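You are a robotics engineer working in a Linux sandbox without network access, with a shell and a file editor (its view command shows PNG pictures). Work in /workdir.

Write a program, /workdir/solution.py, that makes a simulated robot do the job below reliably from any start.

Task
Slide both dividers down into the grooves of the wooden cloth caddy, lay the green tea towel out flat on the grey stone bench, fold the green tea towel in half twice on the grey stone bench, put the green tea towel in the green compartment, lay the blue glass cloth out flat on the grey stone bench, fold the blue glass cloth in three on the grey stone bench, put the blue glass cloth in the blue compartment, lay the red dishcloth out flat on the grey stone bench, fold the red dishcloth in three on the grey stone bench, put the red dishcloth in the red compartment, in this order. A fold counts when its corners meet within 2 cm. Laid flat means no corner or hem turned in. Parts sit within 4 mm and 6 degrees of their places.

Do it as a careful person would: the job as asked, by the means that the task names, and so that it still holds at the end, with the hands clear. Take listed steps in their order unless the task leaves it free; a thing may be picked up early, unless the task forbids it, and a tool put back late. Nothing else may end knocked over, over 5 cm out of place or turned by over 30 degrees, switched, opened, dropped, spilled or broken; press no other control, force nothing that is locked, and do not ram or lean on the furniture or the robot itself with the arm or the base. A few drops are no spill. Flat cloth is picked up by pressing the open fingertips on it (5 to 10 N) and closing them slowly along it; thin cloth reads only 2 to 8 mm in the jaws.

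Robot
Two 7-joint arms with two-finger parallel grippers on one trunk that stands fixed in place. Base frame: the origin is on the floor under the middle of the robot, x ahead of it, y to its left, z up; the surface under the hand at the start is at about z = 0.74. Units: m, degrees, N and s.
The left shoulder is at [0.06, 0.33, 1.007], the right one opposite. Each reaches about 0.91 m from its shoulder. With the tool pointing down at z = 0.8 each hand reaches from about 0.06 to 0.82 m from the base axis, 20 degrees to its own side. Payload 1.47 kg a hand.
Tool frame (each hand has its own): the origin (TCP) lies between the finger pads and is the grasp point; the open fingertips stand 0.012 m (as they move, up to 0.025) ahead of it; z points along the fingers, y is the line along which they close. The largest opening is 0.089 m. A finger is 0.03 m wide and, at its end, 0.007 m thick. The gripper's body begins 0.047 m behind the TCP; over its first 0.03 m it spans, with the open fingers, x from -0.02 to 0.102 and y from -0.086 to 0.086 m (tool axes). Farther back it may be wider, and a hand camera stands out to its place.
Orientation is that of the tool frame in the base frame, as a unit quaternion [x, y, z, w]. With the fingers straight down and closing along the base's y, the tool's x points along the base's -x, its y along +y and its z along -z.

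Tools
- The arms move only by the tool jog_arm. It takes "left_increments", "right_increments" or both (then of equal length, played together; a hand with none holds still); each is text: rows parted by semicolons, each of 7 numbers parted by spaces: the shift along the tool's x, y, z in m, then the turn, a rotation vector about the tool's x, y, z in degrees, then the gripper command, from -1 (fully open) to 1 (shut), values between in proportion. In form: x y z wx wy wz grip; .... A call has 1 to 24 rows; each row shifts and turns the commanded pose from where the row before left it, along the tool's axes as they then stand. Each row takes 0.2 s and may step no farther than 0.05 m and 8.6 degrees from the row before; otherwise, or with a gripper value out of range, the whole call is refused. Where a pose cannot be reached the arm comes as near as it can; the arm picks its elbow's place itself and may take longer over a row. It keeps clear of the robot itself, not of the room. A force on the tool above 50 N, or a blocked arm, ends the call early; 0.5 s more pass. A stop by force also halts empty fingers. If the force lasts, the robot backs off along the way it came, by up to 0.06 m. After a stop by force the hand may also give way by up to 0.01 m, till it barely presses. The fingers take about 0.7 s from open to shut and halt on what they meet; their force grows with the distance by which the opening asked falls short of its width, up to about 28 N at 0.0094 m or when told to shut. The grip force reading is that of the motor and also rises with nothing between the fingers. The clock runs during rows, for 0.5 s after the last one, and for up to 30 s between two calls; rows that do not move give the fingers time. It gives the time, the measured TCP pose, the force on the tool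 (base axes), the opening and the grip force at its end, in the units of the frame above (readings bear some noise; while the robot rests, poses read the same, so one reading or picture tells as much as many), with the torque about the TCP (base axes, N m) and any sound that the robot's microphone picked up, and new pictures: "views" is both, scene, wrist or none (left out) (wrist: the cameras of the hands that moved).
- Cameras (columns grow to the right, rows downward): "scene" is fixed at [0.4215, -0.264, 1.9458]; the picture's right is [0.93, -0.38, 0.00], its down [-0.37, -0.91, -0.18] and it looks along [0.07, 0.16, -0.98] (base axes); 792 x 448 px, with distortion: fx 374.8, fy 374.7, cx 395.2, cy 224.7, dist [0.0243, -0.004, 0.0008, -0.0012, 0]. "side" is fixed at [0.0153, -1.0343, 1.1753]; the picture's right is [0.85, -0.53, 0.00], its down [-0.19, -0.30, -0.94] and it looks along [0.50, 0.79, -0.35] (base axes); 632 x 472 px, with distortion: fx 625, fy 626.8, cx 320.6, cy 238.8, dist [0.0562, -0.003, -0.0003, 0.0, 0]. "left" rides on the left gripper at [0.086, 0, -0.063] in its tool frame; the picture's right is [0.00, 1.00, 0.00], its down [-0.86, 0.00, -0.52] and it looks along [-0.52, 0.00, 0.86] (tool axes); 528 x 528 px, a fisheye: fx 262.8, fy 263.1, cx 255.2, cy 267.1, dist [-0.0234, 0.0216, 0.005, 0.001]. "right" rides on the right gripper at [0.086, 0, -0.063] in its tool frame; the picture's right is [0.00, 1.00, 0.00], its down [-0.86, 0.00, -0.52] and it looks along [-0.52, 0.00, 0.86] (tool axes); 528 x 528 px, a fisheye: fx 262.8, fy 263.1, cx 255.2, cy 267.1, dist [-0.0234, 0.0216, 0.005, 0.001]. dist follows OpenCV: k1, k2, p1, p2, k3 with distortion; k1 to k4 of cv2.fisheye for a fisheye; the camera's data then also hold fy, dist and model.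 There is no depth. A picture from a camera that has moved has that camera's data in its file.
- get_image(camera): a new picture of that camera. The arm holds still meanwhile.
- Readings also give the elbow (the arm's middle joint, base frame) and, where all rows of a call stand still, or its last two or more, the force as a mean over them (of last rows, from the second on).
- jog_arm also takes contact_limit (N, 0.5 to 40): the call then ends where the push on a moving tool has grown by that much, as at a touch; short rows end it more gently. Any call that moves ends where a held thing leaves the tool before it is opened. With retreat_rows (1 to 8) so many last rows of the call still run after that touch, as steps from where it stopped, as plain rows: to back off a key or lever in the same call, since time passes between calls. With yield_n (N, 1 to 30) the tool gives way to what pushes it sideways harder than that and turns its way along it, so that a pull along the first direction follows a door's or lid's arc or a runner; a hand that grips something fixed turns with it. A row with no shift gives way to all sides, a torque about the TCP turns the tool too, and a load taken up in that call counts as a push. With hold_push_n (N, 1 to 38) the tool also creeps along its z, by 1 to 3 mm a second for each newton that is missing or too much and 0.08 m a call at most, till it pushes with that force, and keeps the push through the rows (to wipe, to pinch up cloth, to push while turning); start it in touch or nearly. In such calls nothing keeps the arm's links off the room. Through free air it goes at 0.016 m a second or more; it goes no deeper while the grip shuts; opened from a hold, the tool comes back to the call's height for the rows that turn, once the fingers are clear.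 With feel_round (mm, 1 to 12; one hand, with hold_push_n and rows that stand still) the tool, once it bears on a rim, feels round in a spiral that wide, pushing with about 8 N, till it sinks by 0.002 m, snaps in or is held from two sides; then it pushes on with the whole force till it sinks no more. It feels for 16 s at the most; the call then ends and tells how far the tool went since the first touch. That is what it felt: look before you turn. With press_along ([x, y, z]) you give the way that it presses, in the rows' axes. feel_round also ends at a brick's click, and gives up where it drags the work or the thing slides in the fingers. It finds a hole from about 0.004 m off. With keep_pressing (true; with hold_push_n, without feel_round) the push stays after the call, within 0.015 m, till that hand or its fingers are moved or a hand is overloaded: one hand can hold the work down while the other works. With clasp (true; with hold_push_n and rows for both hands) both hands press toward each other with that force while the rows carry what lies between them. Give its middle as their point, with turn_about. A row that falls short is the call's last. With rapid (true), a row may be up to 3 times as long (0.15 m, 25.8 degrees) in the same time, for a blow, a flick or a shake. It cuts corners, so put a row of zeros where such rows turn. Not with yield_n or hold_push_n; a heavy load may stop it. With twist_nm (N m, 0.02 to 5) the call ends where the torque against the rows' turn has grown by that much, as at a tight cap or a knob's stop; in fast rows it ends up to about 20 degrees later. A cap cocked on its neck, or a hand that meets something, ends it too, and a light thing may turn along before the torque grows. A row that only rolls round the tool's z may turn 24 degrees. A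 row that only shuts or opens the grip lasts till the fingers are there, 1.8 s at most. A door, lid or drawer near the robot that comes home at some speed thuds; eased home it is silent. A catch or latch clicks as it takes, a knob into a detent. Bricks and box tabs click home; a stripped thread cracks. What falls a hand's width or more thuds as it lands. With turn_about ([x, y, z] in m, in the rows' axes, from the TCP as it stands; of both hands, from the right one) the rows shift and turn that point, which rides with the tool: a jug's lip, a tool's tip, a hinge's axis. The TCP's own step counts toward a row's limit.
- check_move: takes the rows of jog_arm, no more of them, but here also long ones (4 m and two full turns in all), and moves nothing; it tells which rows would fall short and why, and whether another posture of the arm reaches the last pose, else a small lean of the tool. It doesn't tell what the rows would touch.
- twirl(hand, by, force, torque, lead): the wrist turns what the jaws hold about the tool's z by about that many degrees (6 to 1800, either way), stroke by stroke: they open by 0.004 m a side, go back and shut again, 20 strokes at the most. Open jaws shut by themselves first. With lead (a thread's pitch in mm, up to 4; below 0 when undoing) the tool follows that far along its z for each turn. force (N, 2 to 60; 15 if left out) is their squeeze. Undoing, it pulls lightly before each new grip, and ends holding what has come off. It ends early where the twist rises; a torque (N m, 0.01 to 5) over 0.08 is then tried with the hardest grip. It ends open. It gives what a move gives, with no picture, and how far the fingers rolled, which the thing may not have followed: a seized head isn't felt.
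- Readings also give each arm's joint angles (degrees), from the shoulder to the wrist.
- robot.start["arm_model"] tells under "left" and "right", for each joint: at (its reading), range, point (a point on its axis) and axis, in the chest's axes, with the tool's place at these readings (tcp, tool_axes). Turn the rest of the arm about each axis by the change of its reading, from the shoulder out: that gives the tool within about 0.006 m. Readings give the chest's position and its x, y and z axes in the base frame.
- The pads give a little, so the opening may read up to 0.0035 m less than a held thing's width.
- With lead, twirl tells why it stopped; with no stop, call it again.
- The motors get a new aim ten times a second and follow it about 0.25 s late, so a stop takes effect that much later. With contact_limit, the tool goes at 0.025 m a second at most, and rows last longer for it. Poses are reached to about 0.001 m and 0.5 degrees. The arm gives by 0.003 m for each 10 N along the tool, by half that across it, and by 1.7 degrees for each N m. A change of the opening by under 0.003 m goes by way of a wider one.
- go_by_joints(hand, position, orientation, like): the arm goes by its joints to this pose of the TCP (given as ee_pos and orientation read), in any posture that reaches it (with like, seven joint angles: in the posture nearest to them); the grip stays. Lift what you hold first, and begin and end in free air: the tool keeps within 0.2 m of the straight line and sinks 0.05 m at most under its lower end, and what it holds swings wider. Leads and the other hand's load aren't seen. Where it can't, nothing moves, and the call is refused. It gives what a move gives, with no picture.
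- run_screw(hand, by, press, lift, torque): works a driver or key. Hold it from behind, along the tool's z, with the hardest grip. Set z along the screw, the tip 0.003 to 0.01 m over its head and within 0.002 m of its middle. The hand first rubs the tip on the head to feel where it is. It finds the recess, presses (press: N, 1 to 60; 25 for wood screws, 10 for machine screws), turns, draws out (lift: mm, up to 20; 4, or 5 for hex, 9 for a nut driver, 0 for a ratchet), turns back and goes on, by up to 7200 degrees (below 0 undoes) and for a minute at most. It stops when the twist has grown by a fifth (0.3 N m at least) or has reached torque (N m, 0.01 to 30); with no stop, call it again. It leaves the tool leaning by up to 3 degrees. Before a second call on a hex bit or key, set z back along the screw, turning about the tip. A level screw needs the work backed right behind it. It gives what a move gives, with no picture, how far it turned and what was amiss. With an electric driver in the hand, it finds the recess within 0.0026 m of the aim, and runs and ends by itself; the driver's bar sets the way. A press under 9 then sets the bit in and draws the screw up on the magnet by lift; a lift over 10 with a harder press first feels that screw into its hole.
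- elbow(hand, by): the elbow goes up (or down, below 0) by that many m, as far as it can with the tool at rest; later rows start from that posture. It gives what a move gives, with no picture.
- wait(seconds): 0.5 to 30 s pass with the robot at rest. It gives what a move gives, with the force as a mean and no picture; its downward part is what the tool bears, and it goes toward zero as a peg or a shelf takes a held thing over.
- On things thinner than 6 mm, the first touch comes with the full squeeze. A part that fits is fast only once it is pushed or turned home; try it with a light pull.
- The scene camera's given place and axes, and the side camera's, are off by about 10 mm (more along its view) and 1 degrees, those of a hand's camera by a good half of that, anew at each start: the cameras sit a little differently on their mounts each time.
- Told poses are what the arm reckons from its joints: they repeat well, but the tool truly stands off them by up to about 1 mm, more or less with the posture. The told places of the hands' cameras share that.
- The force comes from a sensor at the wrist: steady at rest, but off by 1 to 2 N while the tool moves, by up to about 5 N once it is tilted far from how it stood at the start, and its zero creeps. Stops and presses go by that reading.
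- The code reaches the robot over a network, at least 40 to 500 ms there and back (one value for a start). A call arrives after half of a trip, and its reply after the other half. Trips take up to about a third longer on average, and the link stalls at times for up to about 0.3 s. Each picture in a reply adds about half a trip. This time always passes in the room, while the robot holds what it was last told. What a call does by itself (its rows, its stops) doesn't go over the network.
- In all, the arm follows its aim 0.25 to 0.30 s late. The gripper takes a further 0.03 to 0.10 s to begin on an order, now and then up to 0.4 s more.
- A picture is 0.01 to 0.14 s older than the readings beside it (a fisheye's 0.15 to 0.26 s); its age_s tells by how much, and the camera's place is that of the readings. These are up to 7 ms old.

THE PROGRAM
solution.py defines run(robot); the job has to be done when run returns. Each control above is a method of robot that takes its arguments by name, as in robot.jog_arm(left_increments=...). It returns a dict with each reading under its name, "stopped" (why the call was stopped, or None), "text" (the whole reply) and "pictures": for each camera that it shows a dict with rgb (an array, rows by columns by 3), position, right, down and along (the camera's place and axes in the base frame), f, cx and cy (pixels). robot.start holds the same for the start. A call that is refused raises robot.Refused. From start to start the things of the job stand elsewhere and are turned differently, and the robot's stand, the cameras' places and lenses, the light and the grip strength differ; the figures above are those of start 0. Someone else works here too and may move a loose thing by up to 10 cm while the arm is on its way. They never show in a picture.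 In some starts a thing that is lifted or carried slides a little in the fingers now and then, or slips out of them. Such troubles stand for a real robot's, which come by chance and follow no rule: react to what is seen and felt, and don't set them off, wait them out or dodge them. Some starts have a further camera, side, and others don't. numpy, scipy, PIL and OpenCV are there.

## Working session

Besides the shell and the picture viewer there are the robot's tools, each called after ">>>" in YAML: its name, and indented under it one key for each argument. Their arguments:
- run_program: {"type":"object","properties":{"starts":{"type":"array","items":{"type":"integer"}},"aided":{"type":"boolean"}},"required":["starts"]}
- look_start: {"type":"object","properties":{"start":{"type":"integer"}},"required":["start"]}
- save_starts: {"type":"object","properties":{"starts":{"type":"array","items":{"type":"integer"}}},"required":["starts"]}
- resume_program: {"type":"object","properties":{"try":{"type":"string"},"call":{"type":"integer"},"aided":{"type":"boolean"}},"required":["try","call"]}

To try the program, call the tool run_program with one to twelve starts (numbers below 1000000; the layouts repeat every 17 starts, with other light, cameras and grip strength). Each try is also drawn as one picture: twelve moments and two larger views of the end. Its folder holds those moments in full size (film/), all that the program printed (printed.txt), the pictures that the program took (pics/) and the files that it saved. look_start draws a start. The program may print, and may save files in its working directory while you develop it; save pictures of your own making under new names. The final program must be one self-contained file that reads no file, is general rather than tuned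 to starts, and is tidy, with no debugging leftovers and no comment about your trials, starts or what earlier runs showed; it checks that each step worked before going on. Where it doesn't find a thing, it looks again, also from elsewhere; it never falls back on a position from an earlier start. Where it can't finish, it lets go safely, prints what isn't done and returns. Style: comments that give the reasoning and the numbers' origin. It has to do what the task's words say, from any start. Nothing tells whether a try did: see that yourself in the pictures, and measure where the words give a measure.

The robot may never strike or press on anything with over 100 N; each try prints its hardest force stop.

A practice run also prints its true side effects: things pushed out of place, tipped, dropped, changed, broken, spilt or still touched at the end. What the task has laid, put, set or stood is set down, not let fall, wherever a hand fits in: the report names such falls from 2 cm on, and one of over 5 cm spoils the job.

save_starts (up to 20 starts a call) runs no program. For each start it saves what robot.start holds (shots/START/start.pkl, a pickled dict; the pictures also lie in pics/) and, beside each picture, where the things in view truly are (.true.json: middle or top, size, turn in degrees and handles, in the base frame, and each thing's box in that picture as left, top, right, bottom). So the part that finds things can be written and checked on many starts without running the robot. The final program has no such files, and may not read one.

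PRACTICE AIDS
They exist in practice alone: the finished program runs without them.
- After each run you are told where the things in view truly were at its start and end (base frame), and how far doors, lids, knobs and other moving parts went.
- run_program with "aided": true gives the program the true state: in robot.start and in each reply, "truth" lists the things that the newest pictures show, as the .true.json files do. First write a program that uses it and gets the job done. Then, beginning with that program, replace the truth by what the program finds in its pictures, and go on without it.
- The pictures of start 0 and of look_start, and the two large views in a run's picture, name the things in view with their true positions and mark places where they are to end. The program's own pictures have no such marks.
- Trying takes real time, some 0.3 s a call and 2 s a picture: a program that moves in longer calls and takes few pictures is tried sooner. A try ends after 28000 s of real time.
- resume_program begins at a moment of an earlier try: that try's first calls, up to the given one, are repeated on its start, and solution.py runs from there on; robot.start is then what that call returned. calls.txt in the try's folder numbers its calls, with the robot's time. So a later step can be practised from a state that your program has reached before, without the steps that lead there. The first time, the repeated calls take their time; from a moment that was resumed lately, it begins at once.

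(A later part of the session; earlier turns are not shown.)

View /tmp/m0.png

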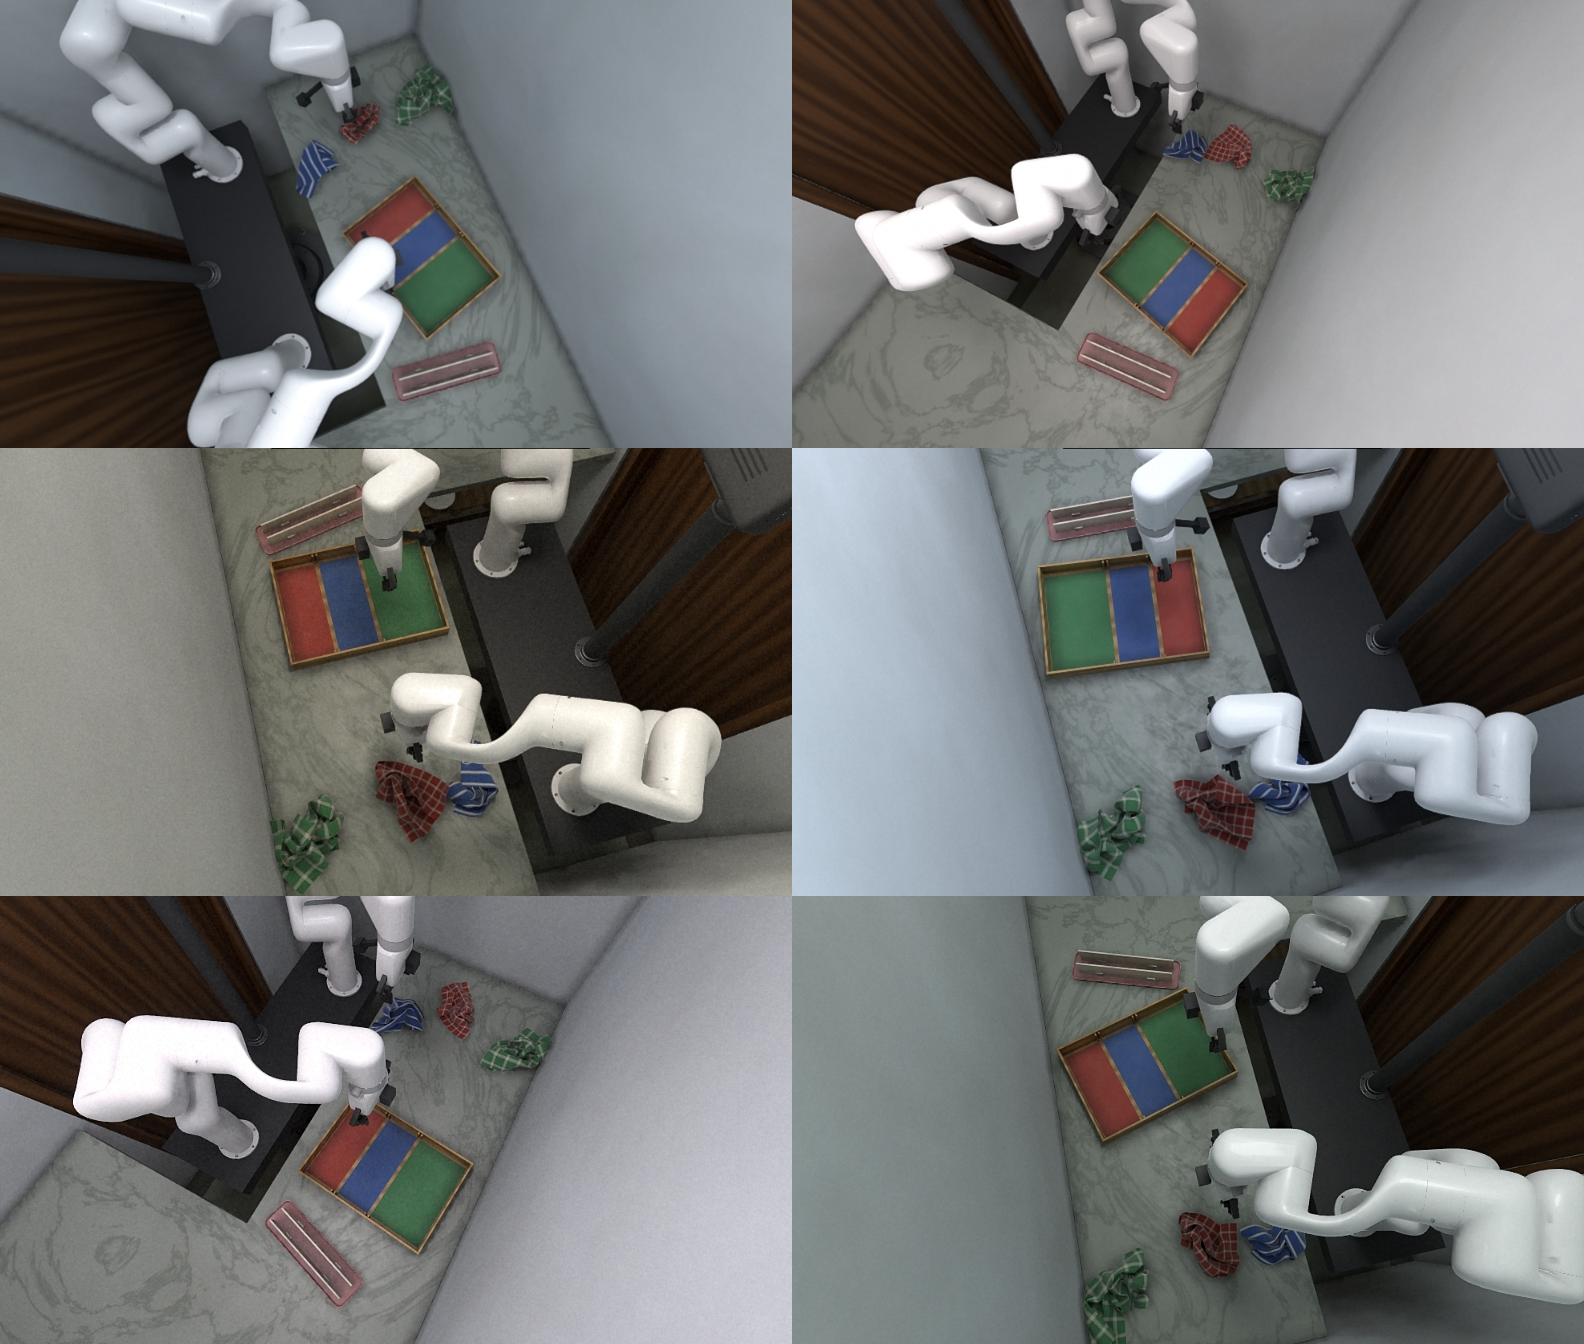

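View /tmp/m1.png

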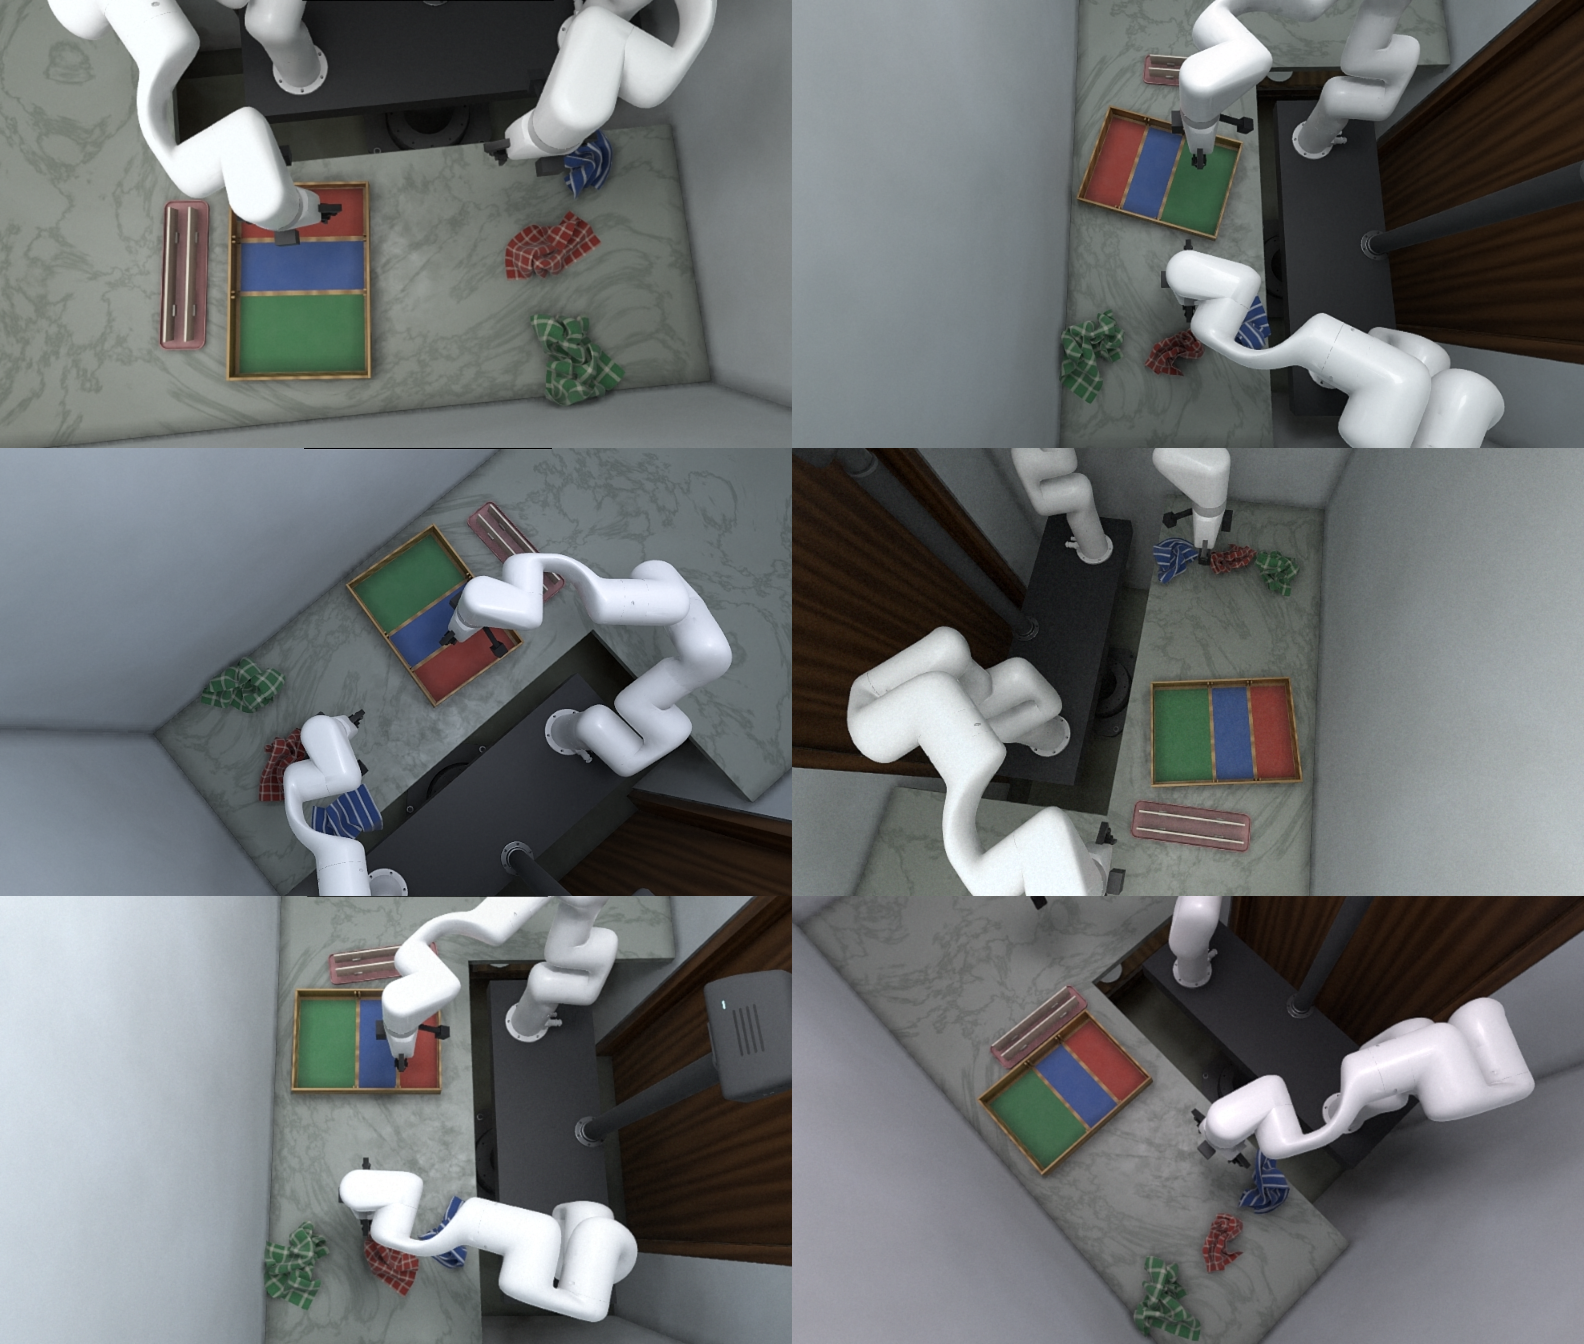

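View /tmp/m2.png

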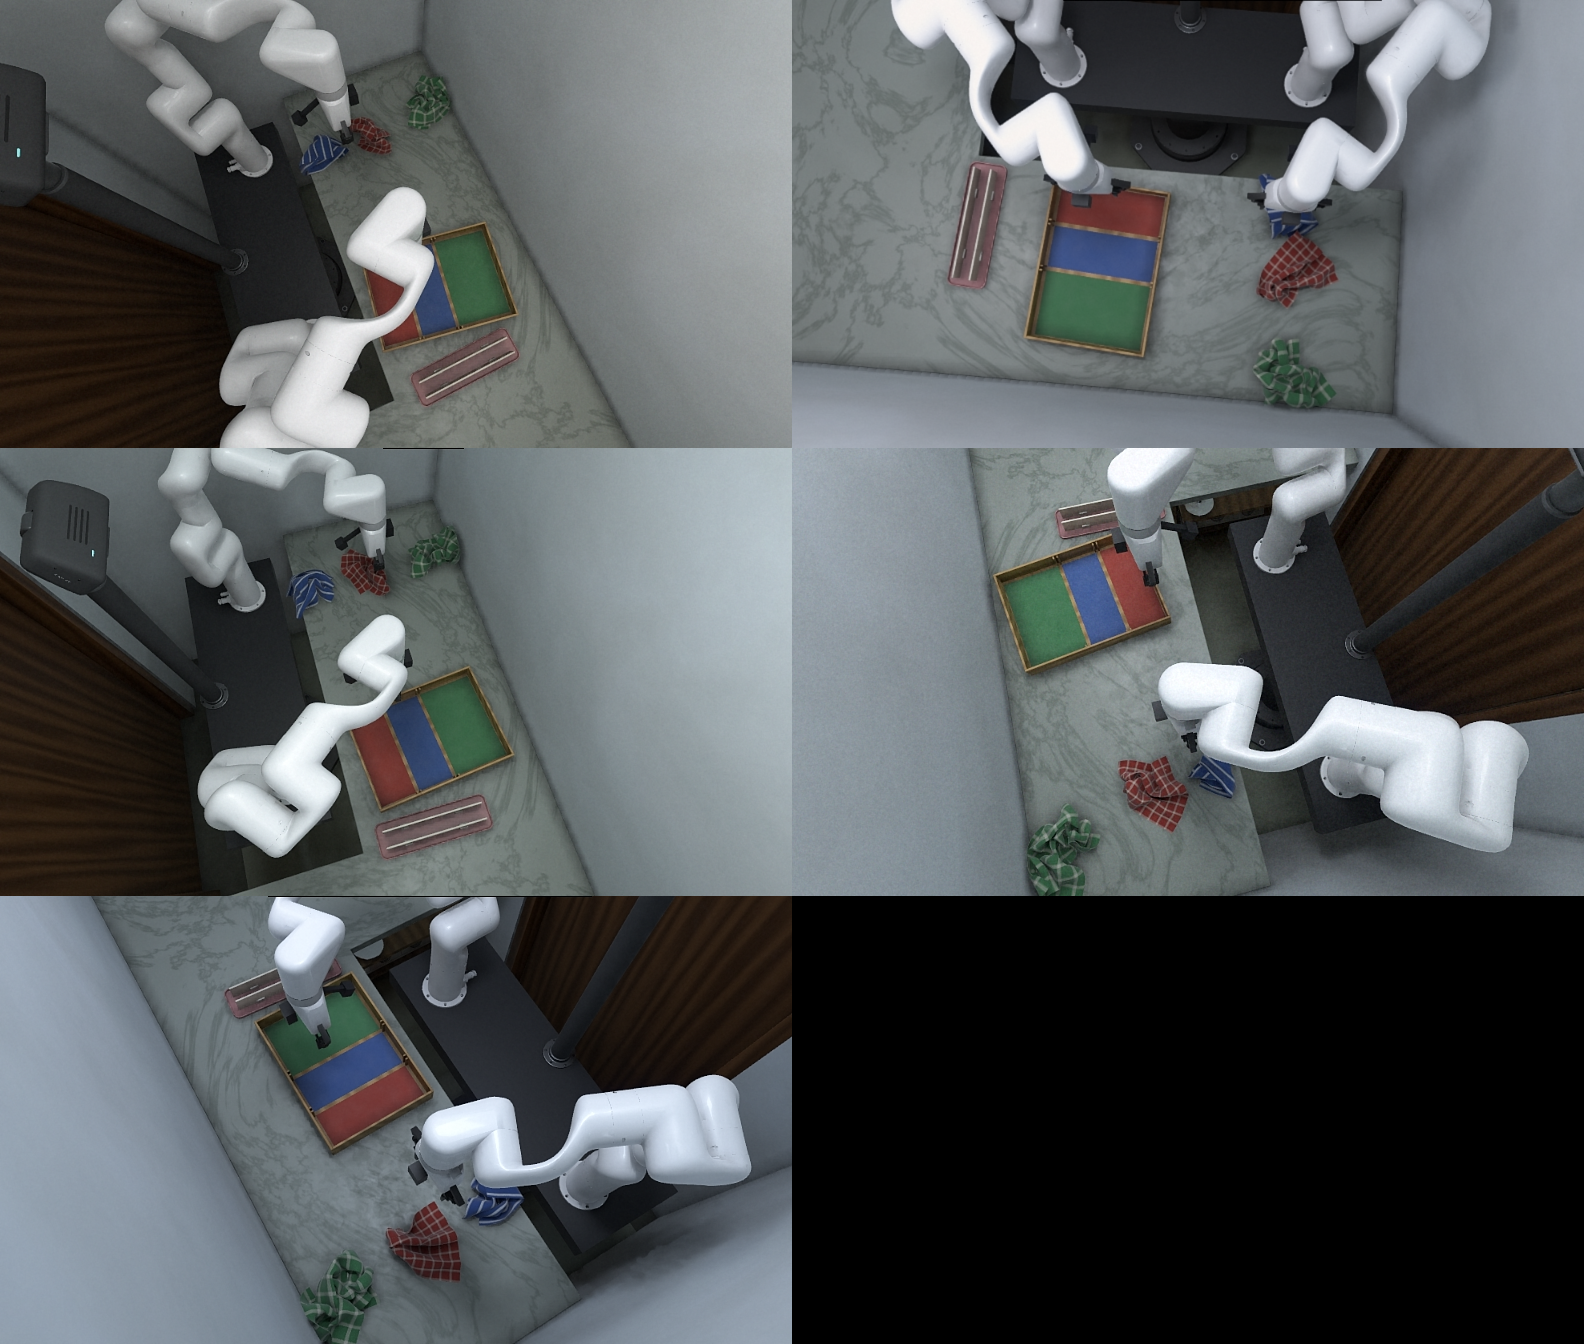

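```bash
mkdir -p /workdir/dev && cd /workdir/dev && cat > base0.py <<'EOF'
import time, pickle, json
import numpy as np, cv2
from scipy.spatial.transform import Rotation as Rot

HANDS = ("left", "right")
DOWN = np.diag([-1.0, 1.0, -1.0])

def rz(deg):
    return Rot.from_euler("z", deg, degrees=True).as_matrix()
def down(yaw=0.0):
    return rz(yaw) @ DOWN

class Bot:
    def __init__(s, robot):
        s.r = robot; s.last = robot.start; s.n = 0; s.t0 = time.time()
        s.grip = {h: (-1.0 if s.last[h + "_finger_gap"] > 0.03 else 1.0) for h in HANDS}
        s.log = []
    def pos(s, h): return np.array(s.last[h + "_ee_pos"], float)
    def rot(s, h): return Rot.from_quat(s.last[h + "_orientation"]).as_matrix()
    def note(s, what, out, t):
        s.n += 1
        if "left_ee_pos" in out: s.last = out
        L = s.last
        print(f"#{s.n} {what} real {time.time()-t:.1f} sim {L['time_s']} stop {out.get('stopped')}")
        for h in HANDS:
            print("    ", h, L[h+"_ee_pos"], "F", L[h+"_contact_force"], "gap", L[h+"_finger_gap"], L[h+"_finger_force"], "elb", L[h+"_elbow"], L[h+"_joint angles"])
        if out.get("pictures"):
            pickle.dump(out, open(f"o{s.n:03d}.pkl", "wb"))
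    def jog(s, rows, **kw):
        a = {h + "_increments": "; ".join(" ".join(f"{v:.5f}" for v in r) for r in rr) for h, rr in rows.items()}
        t = time.time(); out = s.r.jog_arm(**a, **kw)
        s.note(f"jog {list(rows)} {len(list(rows.values())[0])} {kw}", out, t)
        return out
    def image(s, cam):
        t = time.time(); out = s.r.get_image(camera=cam); s.note("image " + cam, out, t); return out
    def path(s, ways, step=0.045, turn=8.0, **kw):
        """ways: list of {hand:(pos,rot,grip)}"""
        hands = [h for h in HANDS if any(h in w for w in ways)]
        cur = {h: (s.pos(h), s.rot(h)) for h in hands}
        rows = {h: [] for h in hands}
        for w in ways:
            n = w.get("n", 1); tg = {}
            for h in hands:
                p, R, g = (list(w.get(h, ())) + [None] * 3)[:3]
                p = cur[h][0] if p is None else np.array(p, float); R = cur[h][1] if R is None else R
                g = s.grip[h] if g is None else g
                rv = Rot.from_matrix(cur[h][1].T @ R).as_rotvec(degrees=True)
                n = max(n, int(np.ceil(np.linalg.norm(p - cur[h][0]) / w.get("step", step))), int(np.ceil(np.linalg.norm(rv) / turn)))
                tg[h] = (p, R, g, rv)
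            for h in hands:
                p, R, g, rv = tg[h]; p0, R0 = cur[h]
                for i in range(n):
                    Ri = R0 @ Rot.from_rotvec(rv * i / n, degrees=True).as_matrix()
                    rows[h].append([*(Ri.T @ (p - p0) / n), *(rv / n), s.grip[h] + (g - s.grip[h]) * (i + 1) / n])
                cur[h] = (p, R); s.grip[h] = g
        N = len(rows[hands[0]]); views = kw.pop("views", None)
        for i in range(0, N, 24):
            k = dict(kw)
            if views and i + 24 >= N: k["views"] = views
            out = s.jog({h: r[i:i + 24] for h, r in rows.items()}, **k)
            if out["stopped"]: break
        return out
    def go(s, h, p=None, R=None, g=None, n=1, **kw):
        return s.path([{h: (p, R, g), "n": n}], **kw)

def thing(out, name):
    return [t for t in out["truth"] if t["name"] == name]
EOF
cat > e1.py <<'EOF'
def run(robot):
    b = Bot(robot)
    print(robot.start["truth"])
    print([a for a in dir(robot) if not a.startswith("_")])
    T = robot.start
    if isinstance(T["truth"], dict): T = {"truth": T["truth"]["things"]}
    cad = thing(T, "wooden cloth caddy")[0]; dv = thing(T, "caddy divider")[0]; gr = thing(T, "green tea towel")[0]
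    o = b.go("right", [dv["centre"][0], dv["centre"][1], 0.93], down(dv["yaw"]), views="wrist"); print(o["text"])
    b.go("right", [dv["centre"][0], dv["centre"][1], 0.83], g=0.4, views="wrist")
    b.go("right", [dv["centre"][0], dv["centre"][1], 0.90], down(dv["yaw"]+80), views="wrist")
    c = np.array(cad["centre"])
    b.go("right", [c[0], c[1], 0.95], down(17), g=0, views="wrist")
    b.go("right", [c[0]+0.11, c[1]+0.0, 0.83], down(17), g=1, views="wrist")
    b.go("right", [0.35, -0.4, 1.0], down(0), g=-1)
    g = np.array(gr["centre"])
    b.go("left", [g[0]-0.02, g[1], 0.9], down(0), views="wrist")
    o = b.go("left", [g[0]-0.02, g[1], 0.775], down(0), views="wrist")
    o = b.go("left", g=1, n=4, views="wrist"); print(o["text"])
    o = b.path([{"left": ([g[0]-0.05, g[1], 1.05],)}, {"left": ([0.55, 0.1, 1.1],)}], views="both"); print(o["text"], o["truth"])
    t = time.time(); o = robot.wait(seconds=2); b.note("wait", o, t)
    o = b.image("side"); print(o["text"], o["truth"], list(o))
    o = b.image("scene")
    o = robot.check_move(left_increments="0 0 0.1 0 0 0 1; 0.9 0 0 0 0 0 1"); print(o)
EOF
cat base0.py e1.py > ../solution.py; python3 -c "import mujoco; print(mujoco.__version__)"
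```

```text
3.10.0
```

>>> run_program:
  starts: [0]
  aided: true

```text
start 0: the program ran to its end; ended at 36 s after 14 calls; force stops 0; side effects: linen towel is still touched; picture: runs/002_start0/film.png
truly, at the start (base frame, m): wooden cloth caddy middle [0.546, -0.203, 0.765], turned -163.0 degrees; caddy divider middle [0.486, -0.534, 0.766], turned -7.0 degrees; caddy divider middle [0.48, -0.578, 0.766], turned -7.0 degrees; green tea towel middle [0.763, 0.301, 0.764], its own corners [[0.704, 0.357, 0.743], [0.692, 0.221, 0.741], [0.823, 0.194, 0.78], [0.837, 0.417, 0.741]], 24% lying open; grey stone bench top [0.562, -0.4, 0.74], turned -90.0 degrees; green compartment top [0.58, -0.317, 0.745], turned -163.0 degrees; blue glass cloth middle [0.341, 0.208, 0.757], its own corners [[0.416, 0.229, 0.741], [0.42, 0.175, 0.761], [0.259, 0.141, 0.732], [0.378, 0.173, 0.763]], 28% lying open; blue compartment top [0.538, -0.175, 0.745], turned -163.0 degrees; red dishcloth middle [0.529, 0.288, 0.757], its own corners [[0.539, 0.296, 0.741], [0.503, 0.258, 0.741], [0.513, 0.356, 0.755], [0.588, 0.328, 0.741]], 21% lying open; red compartment top [0.504, -0.061, 0.745], turned -163.0 degrees
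truly, at the end (base frame, m): wooden cloth caddy middle [0.546, -0.203, 0.765], turned -163.0 degrees; caddy divider middle [0.486, -0.534, 0.766], turned -7.0 degrees; caddy divider middle [0.48, -0.578, 0.766], turned -7.0 degrees; green tea towel middle [0.559, 0.094, 1.034], its own corners [[0.516, 0.125, 1.013], [0.471, 0.073, 1.01], [0.557, 0.076, 0.915], [0.629, 0.136, 0.88]], 15% lying open; grey stone bench top [0.562, -0.4, 0.74], turned -90.0 degrees; green compartment top [0.58, -0.317, 0.745], turned -163.0 degrees; blue glass cloth middle [0.341, 0.208, 0.757], its own corners [[0.416, 0.229, 0.741], [0.42, 0.175, 0.761], [0.259, 0.141, 0.732], [0.378, 0.173, 0.763]], 28% lying open; blue compartment top [0.538, -0.175, 0.745], turned -163.0 degrees; red dishcloth middle [0.529, 0.288, 0.757], its own corners [[0.539, 0.296, 0.741], [0.503, 0.258, 0.741], [0.513, 0.356, 0.755], [0.588, 0.328, 0.741]], 21% lying open; red compartment top [0.504, -0.061, 0.745], turned -163.0 degrees; pink tray middle [0.483, -0.556, 0.749], turned -97.0 degrees
': [0.483, -0.556, 0.749], 'size': [0.1, 0.33, 0.018], 'yaw': -97.0, 'tilt': 0, 'foot_top_z': [0.74, 0.758]}] ['stopped', 'text', 'taken', 'truth', 'pictures']
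#13 image scene real 2.2 sim 34.4 stop None
     left [0.5498, 0.0993, 1.097] F [0.1, -0.2, -0.3] gap 0.0068 8.3 elb [0.176, 0.2921, 1.2779] [10.4, 14.3, 18.0, 78.3, -4.2, 88.1, -152.0]
     right [0.3496, -0.3994, 0.9978] F [0.0, 0.2, 0.1] gap 0.0887 0.1 elb [0.053, -0.6241, 1.0532] [81.1, -87.9, -47.2, 136.7, -54.9, 115.6, -133.1]
{'stopped': None, 'text': 'every row is in reach', 'every row is in reach': '', 'truth': [{'name': 'wooden cloth caddy', 'centre': [0.546, -0.203, 0.765], 'size': [0.304, 0.42, 0.05], 'yaw': -163.0, 'tilt': 0, 'foot_top_z': [0.74, 0.79]}, {'name': 'caddy divider', 'centre': [0.486, -0.534, 0.766], 'size': [0.289, 0.005, 0.045], 'yaw': -7.0, 'tilt': 0, 'foot_top_z': [0.744, 0.789]}, {'name': 'caddy divider', 'centre': [0.48, -0.578, 0.766], 'size': [0.289, 0.005, 0.045], 'yaw': -7.0, 'tilt': 0, 'foot_top_z': [0.744, 0.789]}, {'name': 'green tea towel', 'centre': [0.558, 0.094, 1.034], 'corners': [[0.464, 0.107, 1.047], [0.558, 0.016, 0.943], [0.649, 0.095, 0.898], [0.609, 0.148, 0.921]], 'top_z': 1.125, 'own_corners': [[0.516, 0.125, 1.013], [0.471, 0.073, 1.01], [0.556, 0.075, 0.915], [0.628, 0.137, 0.88]], 'lies_open': 0.15}, {'name': 'grey stone bench', 'top': [0.562, -0.4, 0.74], 'size': [1.888, 0.564], 'yaw': -90.0}, {'name': 'green compartment', 'top': [0.58, -0.317, 0.745], 'size': [0.288, 0.17], 'yaw': -163.0}, {'name': 'blue glass cloth', 'centre': [0.341, 0.208, 0.757], 'corners': [[0.251, 0.151, 0.749], [0.288, 0.109, 0.741], [0.42, 0.175, 0.761], [0.365, 0.3, 0.751]], 'top_z': 0.79, 'own_corners': [[0.416, 0.229, 0.741], [0.42, 0.175, 0.761], [0.259, 0.141, 0.732], [0.378, 0.173, 0.763]], 'lies_open': 0.28}, {'name': 'blue compartment', 'top': [0.538, -0.175, 0.745], 'size': [0.288, 0.112], 'yaw': -163.0}, {'name': 'red dishcloth',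 'centre': [0.529, 0.288, 0.757], 'corners': [[0.456, 0.287, 0.748], [0.492, 0.231, 0.744], [0.621, 0.323, 0.764], [0.513, 0.356, 0.755]], 'top_z': 0.793, 'own_corners': [[0.539, 0.296, 0.741], [0.503, 0.258, 0.741], [0.513, 0.356, 0.755], [0.588, 0.328, 0.741]], 'lies_open': 0.21}, {'name': 'red compartment', 'top': [0.504, -0.061, 0.745], 'size': [0.288, 0.112], 'yaw': -163.0}, {'name': 'pink tray', 'centre': [0.483, -0.556, 0.749], 'size': [0.1, 0.33, 0.018], 'yaw': -97.0, 'tilt': 0, 'foot_top_z': [0.74, 0.758]}], 'pictures': {}}
```

```bash
cd /workdir; ls -R . | grep -v shots | head -20; ls
```

```text
.:
dev
pics
runs
solution.py
start0

./dev:
base0.py
e1.py

./pics:

./runs:
002_start0

./runs/002_start0:
calls.txt
film
film.png
dev
pics
runs
shots
solution.py
start0
```

```bash
cd /workdir/runs/002_start0; ls -R . | head -80; cut -c1-260 printed.txt | grep -v "^left_\|^right_\|^chest"; cut -c1-200 calls.txt
```

```text
.:
calls.txt
film
film.png
o001.pkl
o002.pkl
o003.pkl
o004.pkl
o005.pkl
o007.pkl
o008.pkl
o009.pkl
o010.pkl
o012.pkl
o013.pkl
pics
printed.txt
solution.py

./film:
00_0s.png
01_6s.png
02_6s.png
03_14s.png
04_19s.png
05_19s.png
06_27s.png
07_27s.png
08_31s.png
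09_35s.png
10_35s.png
11_36s.png

./pics:
000_left.json
000_left.png
000_right.json
000_right.png
000_scene.json
000_scene.png
000_side.json
000_side.png
001_right.json
001_right.png
002_right.json
002_right.png
003_right.json
003_right.png
005_right.json
005_right.png
006_right.json
006_right.png
009_left.json
009_left.png
010_left.json
010_left.png
012_left.json
012_left.png
014_left.json
014_left.png
014_scene.json
014_scene.png
016_side.json
016_side.png
017_scene.json
017_scene.png
[{'name': 'wooden cloth caddy', 'centre': [0.546, -0.203, 0.765], 'size': [0.304, 0.42, 0.05], 'yaw': -163.0, 'tilt': 0, 'foot_top_z': [0.74, 0.79]}, {'name': 'caddy divider', 'centre': [0.486, -0.534, 0.766], 'size': [0.289, 0.005, 0.045], 'yaw': -7.0, 'tilt'
['Refused', 'start']
#1 jog ['right'] 8 {'views': 'wrist'} real 2.9 sim 2.7 stop None
     left [0.4877, 0.2452, 1.002] F [-0.1, -0.3, -0.1] gap 0.0887 0.1 elb [0.0931, 0.4031, 1.2939] [79.3, -17.7, -61.4, 119.1, -16.6, 70.2, -155.3]
     right [0.4859, -0.5339, 0.9292] F [0.3, 0.4, 0.5] gap 0.0887 0.1 elb [0.0629, -0.535, 1.2227] [76.1, -43.2, -86.2, 116.8, -45.5, 73.4, -165.3]
time_s: 2.7
right joints allow a turn about the tool's z of: [360.0, -20.0]
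#2 jog ['right'] 3 {'views': 'wrist'} real 1.9 sim 4.1 stop None
     left [0.4876, 0.2453, 1.002] F [0.0, 0.0, 0.0] gap 0.0887 0.0 elb [0.0931, 0.4031, 1.2939] [79.3, -17.8, -61.4, 119.2, -16.6, 70.2, -155.3]
     right [0.4865, -0.5331, 0.831] F [-0.2, 0.3, 0.1] gap 0.0269 0.1 elb [0.0829, -0.5569, 1.1991] [82.8, -47.4, -99.8, 122.2, -55.0, 62.4, -160.8]
#3 jog ['right'] 10 {'views': 'wrist'} real 2.1 sim 5.8 stop None
     left [0.4878, 0.2448, 1.0019] F [0.1, -0.1, -0.4] gap 0.0887 0.1 elb [0.0931, 0.4031, 1.2939] [79.3, -17.7, -61.4, 119.1, -16.5, 70.2, -155.3]
     right [0.4859, -0.5347, 0.8527] F [0.2, 0.2, -0.2] gap 0.0269 0.2 elb [0.0819, -0.6272, 1.007] [84.4, -92.7, -74.9, 118.8, -84.9, 104.2, -175.6]
#4 jog ['right'] 8 {'views': 'wrist'} real 3.4 sim 8.8 stop None
     left [0.4877, 0.2449, 1.0021] F [0.0, -0.2, 0.0] gap 0.0887 0.1 elb [0.0931, 0.4031, 1.2939] [79.3, -17.7, -61.4, 119.1, -16.5, 70.2, -155.3]
     right [0.5466, -0.2023, 0.9489] F [-0.2, -0.2, 0.0] gap 0.0449 0.0 elb [0.2801, -0.5119, 1.0922] [130.3, -76.5, -71.7, 104.8, -71.6, 103.8, -137.5]
#5 jog ['right'] 4 {'views': 'wrist'} real 2.0 sim 10.5 stop None
     left [0.4877, 0.2451, 1.0021] F [0.5, 0.1, -0.3] gap 0.0887 0.2 elb [0.0931, 0.4031, 1.2939] [79.2, -17.7, -61.3, 119.1, -16.6, 70.2, -155.2]
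     right [0.6565, -0.204, 0.8298] F [0.1, 0.3, 0.4] gap 0.0 22.7 elb [0.3239, -0.4631, 1.0439] [143.0, -83.4, -86.4, 85.0, -83.7, 94.6, -148.4]
#6 jog ['right'] 9 {} real 2.6 sim 13.9 stop None
     left [0.4876, 0.2456, 1.0021] F [-0.1, 0.1, 0.0] gap 0.0887 0.2 elb [0.0931, 0.4031, 1.2939] [79.2, -17.7, -61.3, 119.1, -16.6, 70.2, -155.3]
     right [0.3496, -0.3993, 0.9977] F [-0.4, 0.2, 0.2] gap 0.0887 0.1 elb [0.053, -0.6241, 1.0532] [81.2, -87.9, -47.2, 136.7, -54.9, 115.6, -133.1]
#7 jog ['left'] 7 {'views': 'wrist'} real 3.8 sim 17.4 stop None
     left [0.7427, 0.2997, 0.9007] F [-0.2, 0.0, -0.2] gap 0.0887 0.0 elb [0.316, 0.3291, 1.1591] [-1.1, 49.3, 7.0, 55.5, -5.4, 75.3, -175.2]
     right [0.3496, -0.3995, 0.9978] F [0.0, 0.0, -0.2] gap 0.0887 0.0 elb [0.053, -0.6241, 1.0532] [81.1, -87.9, -47.2, 136.7, -54.9, 115.6, -133.1]
#8 jog ['left'] 3 {'views': 'wrist'} real 3.5 sim 19.0 stop None
     left [0.7428, 0.3015, 0.7745] F [0.0, -0.2, -0.1] gap 0.0887 0.0 elb [0.333, 0.3319, 1.125] [-1.9, 56.6, 7.3, 63.4, -6.9, 60.6, -174.5]
     right [0.3496, -0.3995, 0.9978] F [-0.3, 0.4, 0.1] gap 0.0887 0.0 elb [0.053, -0.6241, 1.0532] [81.1, -87.9, -47.2, 136.7, -54.9, 115.6, -133.1]
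#9 jog ['left'] 4 {'views': 'wrist'} real 30.9 sim 27.1 stop None
     left [0.7432, 0.3013, 0.7764] F [0.4, 0.4, 2.6] gap 0.0071 9.8 elb [0.333, 0.3319, 1.125] [-1.9, 56.5, 7.3, 63.4, -6.9, 60.6, -174.5]
     right [0.3495, -0.3995, 0.9978] F [0.1, 0.4, 0.1] gap 0.0887 0.0 elb [0.053, -0.6241, 1.0532] [81.2, -87.9, -47.2, 136.7, -54.9, 115.6, -133.1]
time_s: 27.1
left joints allow a turn about the tool's z of: [10.0, -360.0]
#10 jog ['left'] 13 {'views': 'both'} real 19.0 sim 31.4 stop None
     left [0.5497, 0.0992, 1.0969] F [0.1, -0.2, -0.2] gap 0.0068 8.3 elb [0.176, 0.2921, 1.2779] [10.4, 14.4, 18.0, 78.3, -4.2, 88.1, -152.0]
     right [0.3496, -0.3994, 0.9978] F [-0.1, 0.1, 0.0] gap 0.0887 0.1 elb [0.053, -0.6241, 1.0532] [81.1, -87.9, -47.2, 136.7, -54.9, 115.6, -133.1]
time_s: 31.4
left joints allow a turn about the tool's z of: [20.0, -330.0]
#11 wait real 8.9 sim 34.4 stop None
     left [0.5498, 0.0993, 1.097] F [0.1, -0.2, -0.3] gap 0.0068 8.3 elb [0.176, 0.2921, 1.2779] [10.4, 14.3, 18.0, 78.3, -4.2, 88.1, -152.0]
     right [0.3496, -0.3994, 0.9978] F [0.0, 0.2, 0.1] gap 0.0887 0.1 elb [0.053, -0.6241, 1.0532] [81.1, -87.9, -47.2, 136.7, -54.9, 115.6, -133.1]
#12 image side real 1.5 sim 34.4 stop None
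     left [0.5498, 0.0993, 1.097] F [0.1, -0.2, -0.3] gap 0.0068 8.3 elb [0.176, 0.2921, 1.2779] [10.4, 14.3, 18.0, 78.3, -4.2, 88.1, -152.0]
     right [0.3496, -0.3994, 0.9978] F [0.0, 0.2, 0.1] gap 0.0887 0.1 elb [0.053, -0.6241, 1.0532] [81.1, -87.9, -47.2, 136.7, -54.9, 115.6, -133.1]
taken [{'name': 'wooden cloth caddy', 'centre': [0.546, -0.203, 0.765], 'size': [0.304, 0.42, 0.05], 'yaw': -163.0, 'tilt': 0, 'foot_top_z': [0.74, 0.79]}, {'name': 'caddy divider', 'centre': [0.486, -0.534, 0.766], 'size': [0.289, 0.005, 0.045], 'yaw': -7.0, 
#13 image scene real 2.2 sim 34.4 stop None
     left [0.5498, 0.0993, 1.097] F [0.1, -0.2, -0.3] gap 0.0068 8.3 elb [0.176, 0.2921, 1.2779] [10.4, 14.3, 18.0, 78.3, -4.2, 88.1, -152.0]
     right [0.3496, -0.3994, 0.9978] F [0.0, 0.2, 0.1] gap 0.0887 0.1 elb [0.053, -0.6241, 1.0532] [81.1, -87.9, -47.2, 136.7, -54.9, 115.6, -133.1]
{'stopped': None, 'text': 'every row is in reach', 'every row is in reach': '', 'truth': [{'name': 'wooden cloth caddy', 'centre': [0.546, -0.203, 0.765], 'size': [0.304, 0.42, 0.05], 'yaw': -163.0, 'tilt': 0, 'foot_top_z': [0.74, 0.79]}, {'name': 'caddy divid
1 2.7 s jog_arm
2 4.1 s jog_arm
3 5.8 s jog_arm
4 8.8 s jog_arm
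5 10.5 s jog_arm
6 13.9 s jog_arm
7 17.4 s jog_arm
8 19.0 s jog_arm
9 27.1 s jog_arm
10 31.4 s jog_arm
11 34.4 s wait
12 34.7 s get_image
13 35.1 s get_image
14 35.4 s check_move
```

View /workdir/runs/002_start0/film.png

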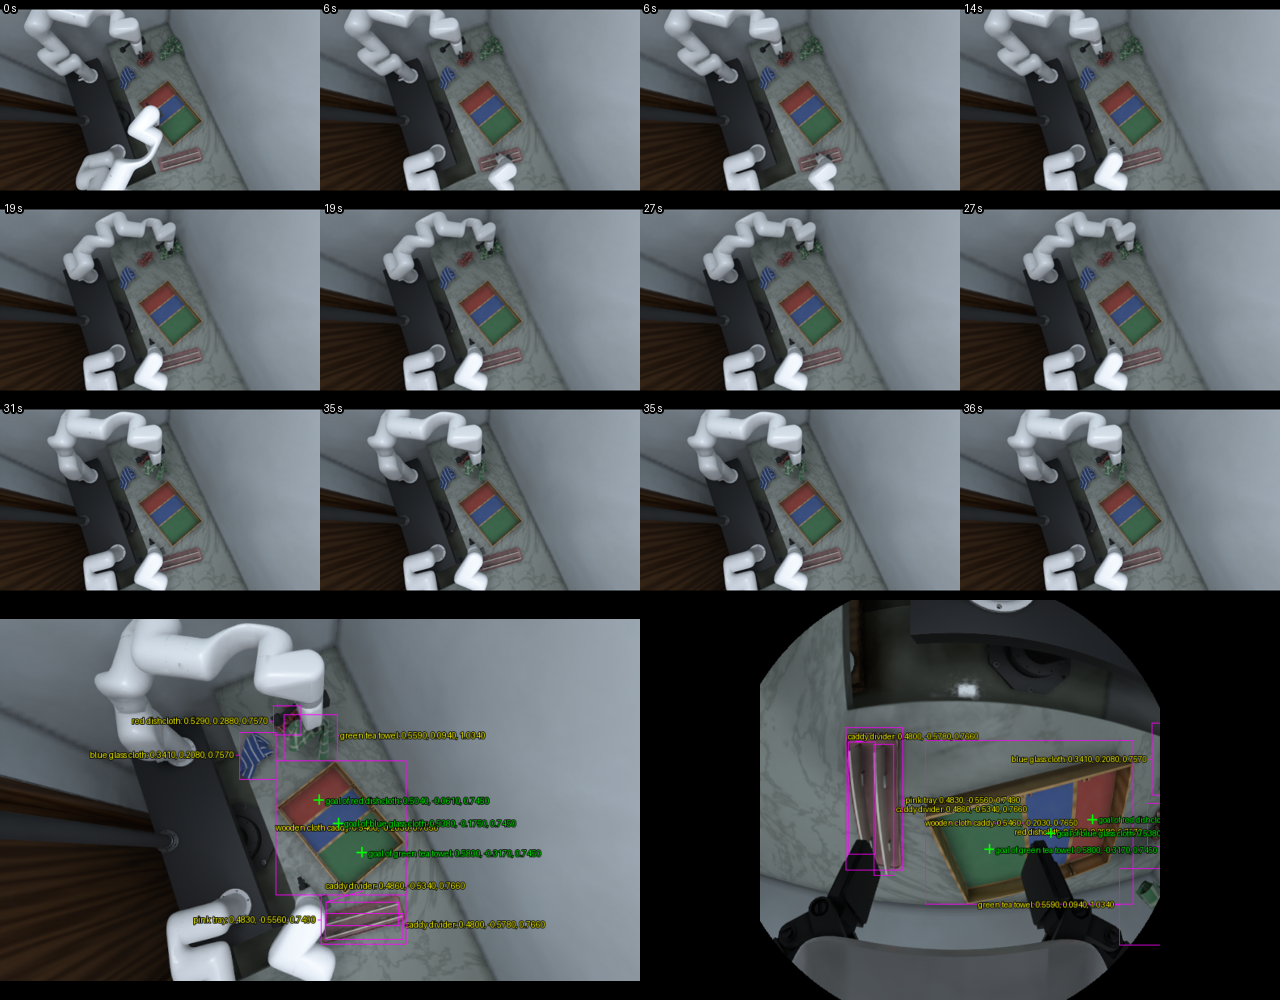

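```bash
cd /workdir; cat > dev/mont.py <<'EOF'
import sys,cv2,numpy as np
def mont(ims,cols,w=None,out='/tmp/m.png',labels=None):
    ims=[cv2.imread(i) if isinstance(i,str) else i for i in ims]
    w=w or max(i.shape[1] for i in ims)
    ims=[cv2.resize(i,(w,int(i.shape[0]*w/i.shape[1])),interpolation=cv2.INTER_AREA if w<i.shape[1] else cv2.INTER_CUBIC) for i in ims]
    if labels:
        for i,l in zip(ims,labels): cv2.putText(i,l,(3,14),0,0.45,(0,255,255),1)
    rows=[]
    for r in range(0,len(ims),cols):
        rr=ims[r:r+cols]; h=max(i.shape[0] for i in rr)
        row=np.zeros((h,w*cols,3),np.uint8)
        for k,i in enumerate(rr): row[:i.shape[0],k*w:(k+1)*w]=i
        rows.append(row)
    cv2.imwrite(out,np.vstack(rows))
if __name__=='__main__':
    mont(sys.argv[3:],int(sys.argv[1]),int(sys.argv[2]),labels=[a.split('/')[-1] for a in sys.argv[3:]])
EOF
cd runs/002_start0/pics; python3 /workdir/dev/mont.py 3 528 001_right.png 002_right.png 003_right.png 005_right.png 006_right.png 009_left.png 010_left.png 014_left.png 016_side.png; python3 -c "
import pickle
print(pickle.load(open('../o003.pkl','rb'))['text'])
print(pickle.load(open('../o003.pkl','rb')).keys())"
```

```text
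time_s: 5.8
left_ee_pos: [0.4878, 0.2448, 1.0019]
left_orientation: [0.001, 1.0, 0.0, 0.002]
left_contact_force: [0.1, -0.1, -0.4]
left_wrist_torque: [0.01, 0.01, 0.01]
left_finger_gap: 0.0887
left_finger_force: 0.1
left_joint angles: [79.3, -17.7, -61.4, 119.1, -16.5, 70.2, -155.3]
left_elbow: [0.0931, 0.4031, 1.2939]
right_ee_pos: [0.4859, -0.5347, 0.8527]
right_orientation: [-0.166, 0.986, 0.001, 0.002]
right_contact_force: [0.2, 0.2, -0.2]
right_wrist_torque: [-0.03, 0.04, 0.0]
right_finger_gap: 0.0269
right_finger_force: 0.2
right_joint angles: [84.4, -92.7, -74.9, 118.8, -84.9, 104.2, -175.6]
right_elbow: [0.0819, -0.6272, 1.007]
right hand out of reach, approached as far as the arm can: row 4 (row 4: joint 7 at its end (1 is at the shoulder); short by 0.005 m and 6.0 degrees)
right joints allow a turn about the tool's z of: [350.0, 0.0]
chest position: [-0.0, 0.0001, 1.007]
chest axes: [[1.0, -0.0001, 0.0], [0.0001, 1.0, 0.0], [0.0, 0.0, 1.0]]
dict_keys(['stopped', 'text', 'time_s', 'left_ee_pos', 'left_orientation', 'left_contact_force', 'left_wrist_torque', 'left_finger_gap', 'left_finger_force', 'left_joint angles', 'left_elbow', 'right_ee_pos', 'right_orientation', 'right_contact_force', 'right_wrist_torque', 'right_finger_gap', 'right_finger_force', 'right_joint angles', 'right_elbow', 'right hand out of reach, approached as far as the arm can', "right joints allow a turn about the tool's z of", 'chest position', 'chest axes', 'truth', 'pictures'])
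```

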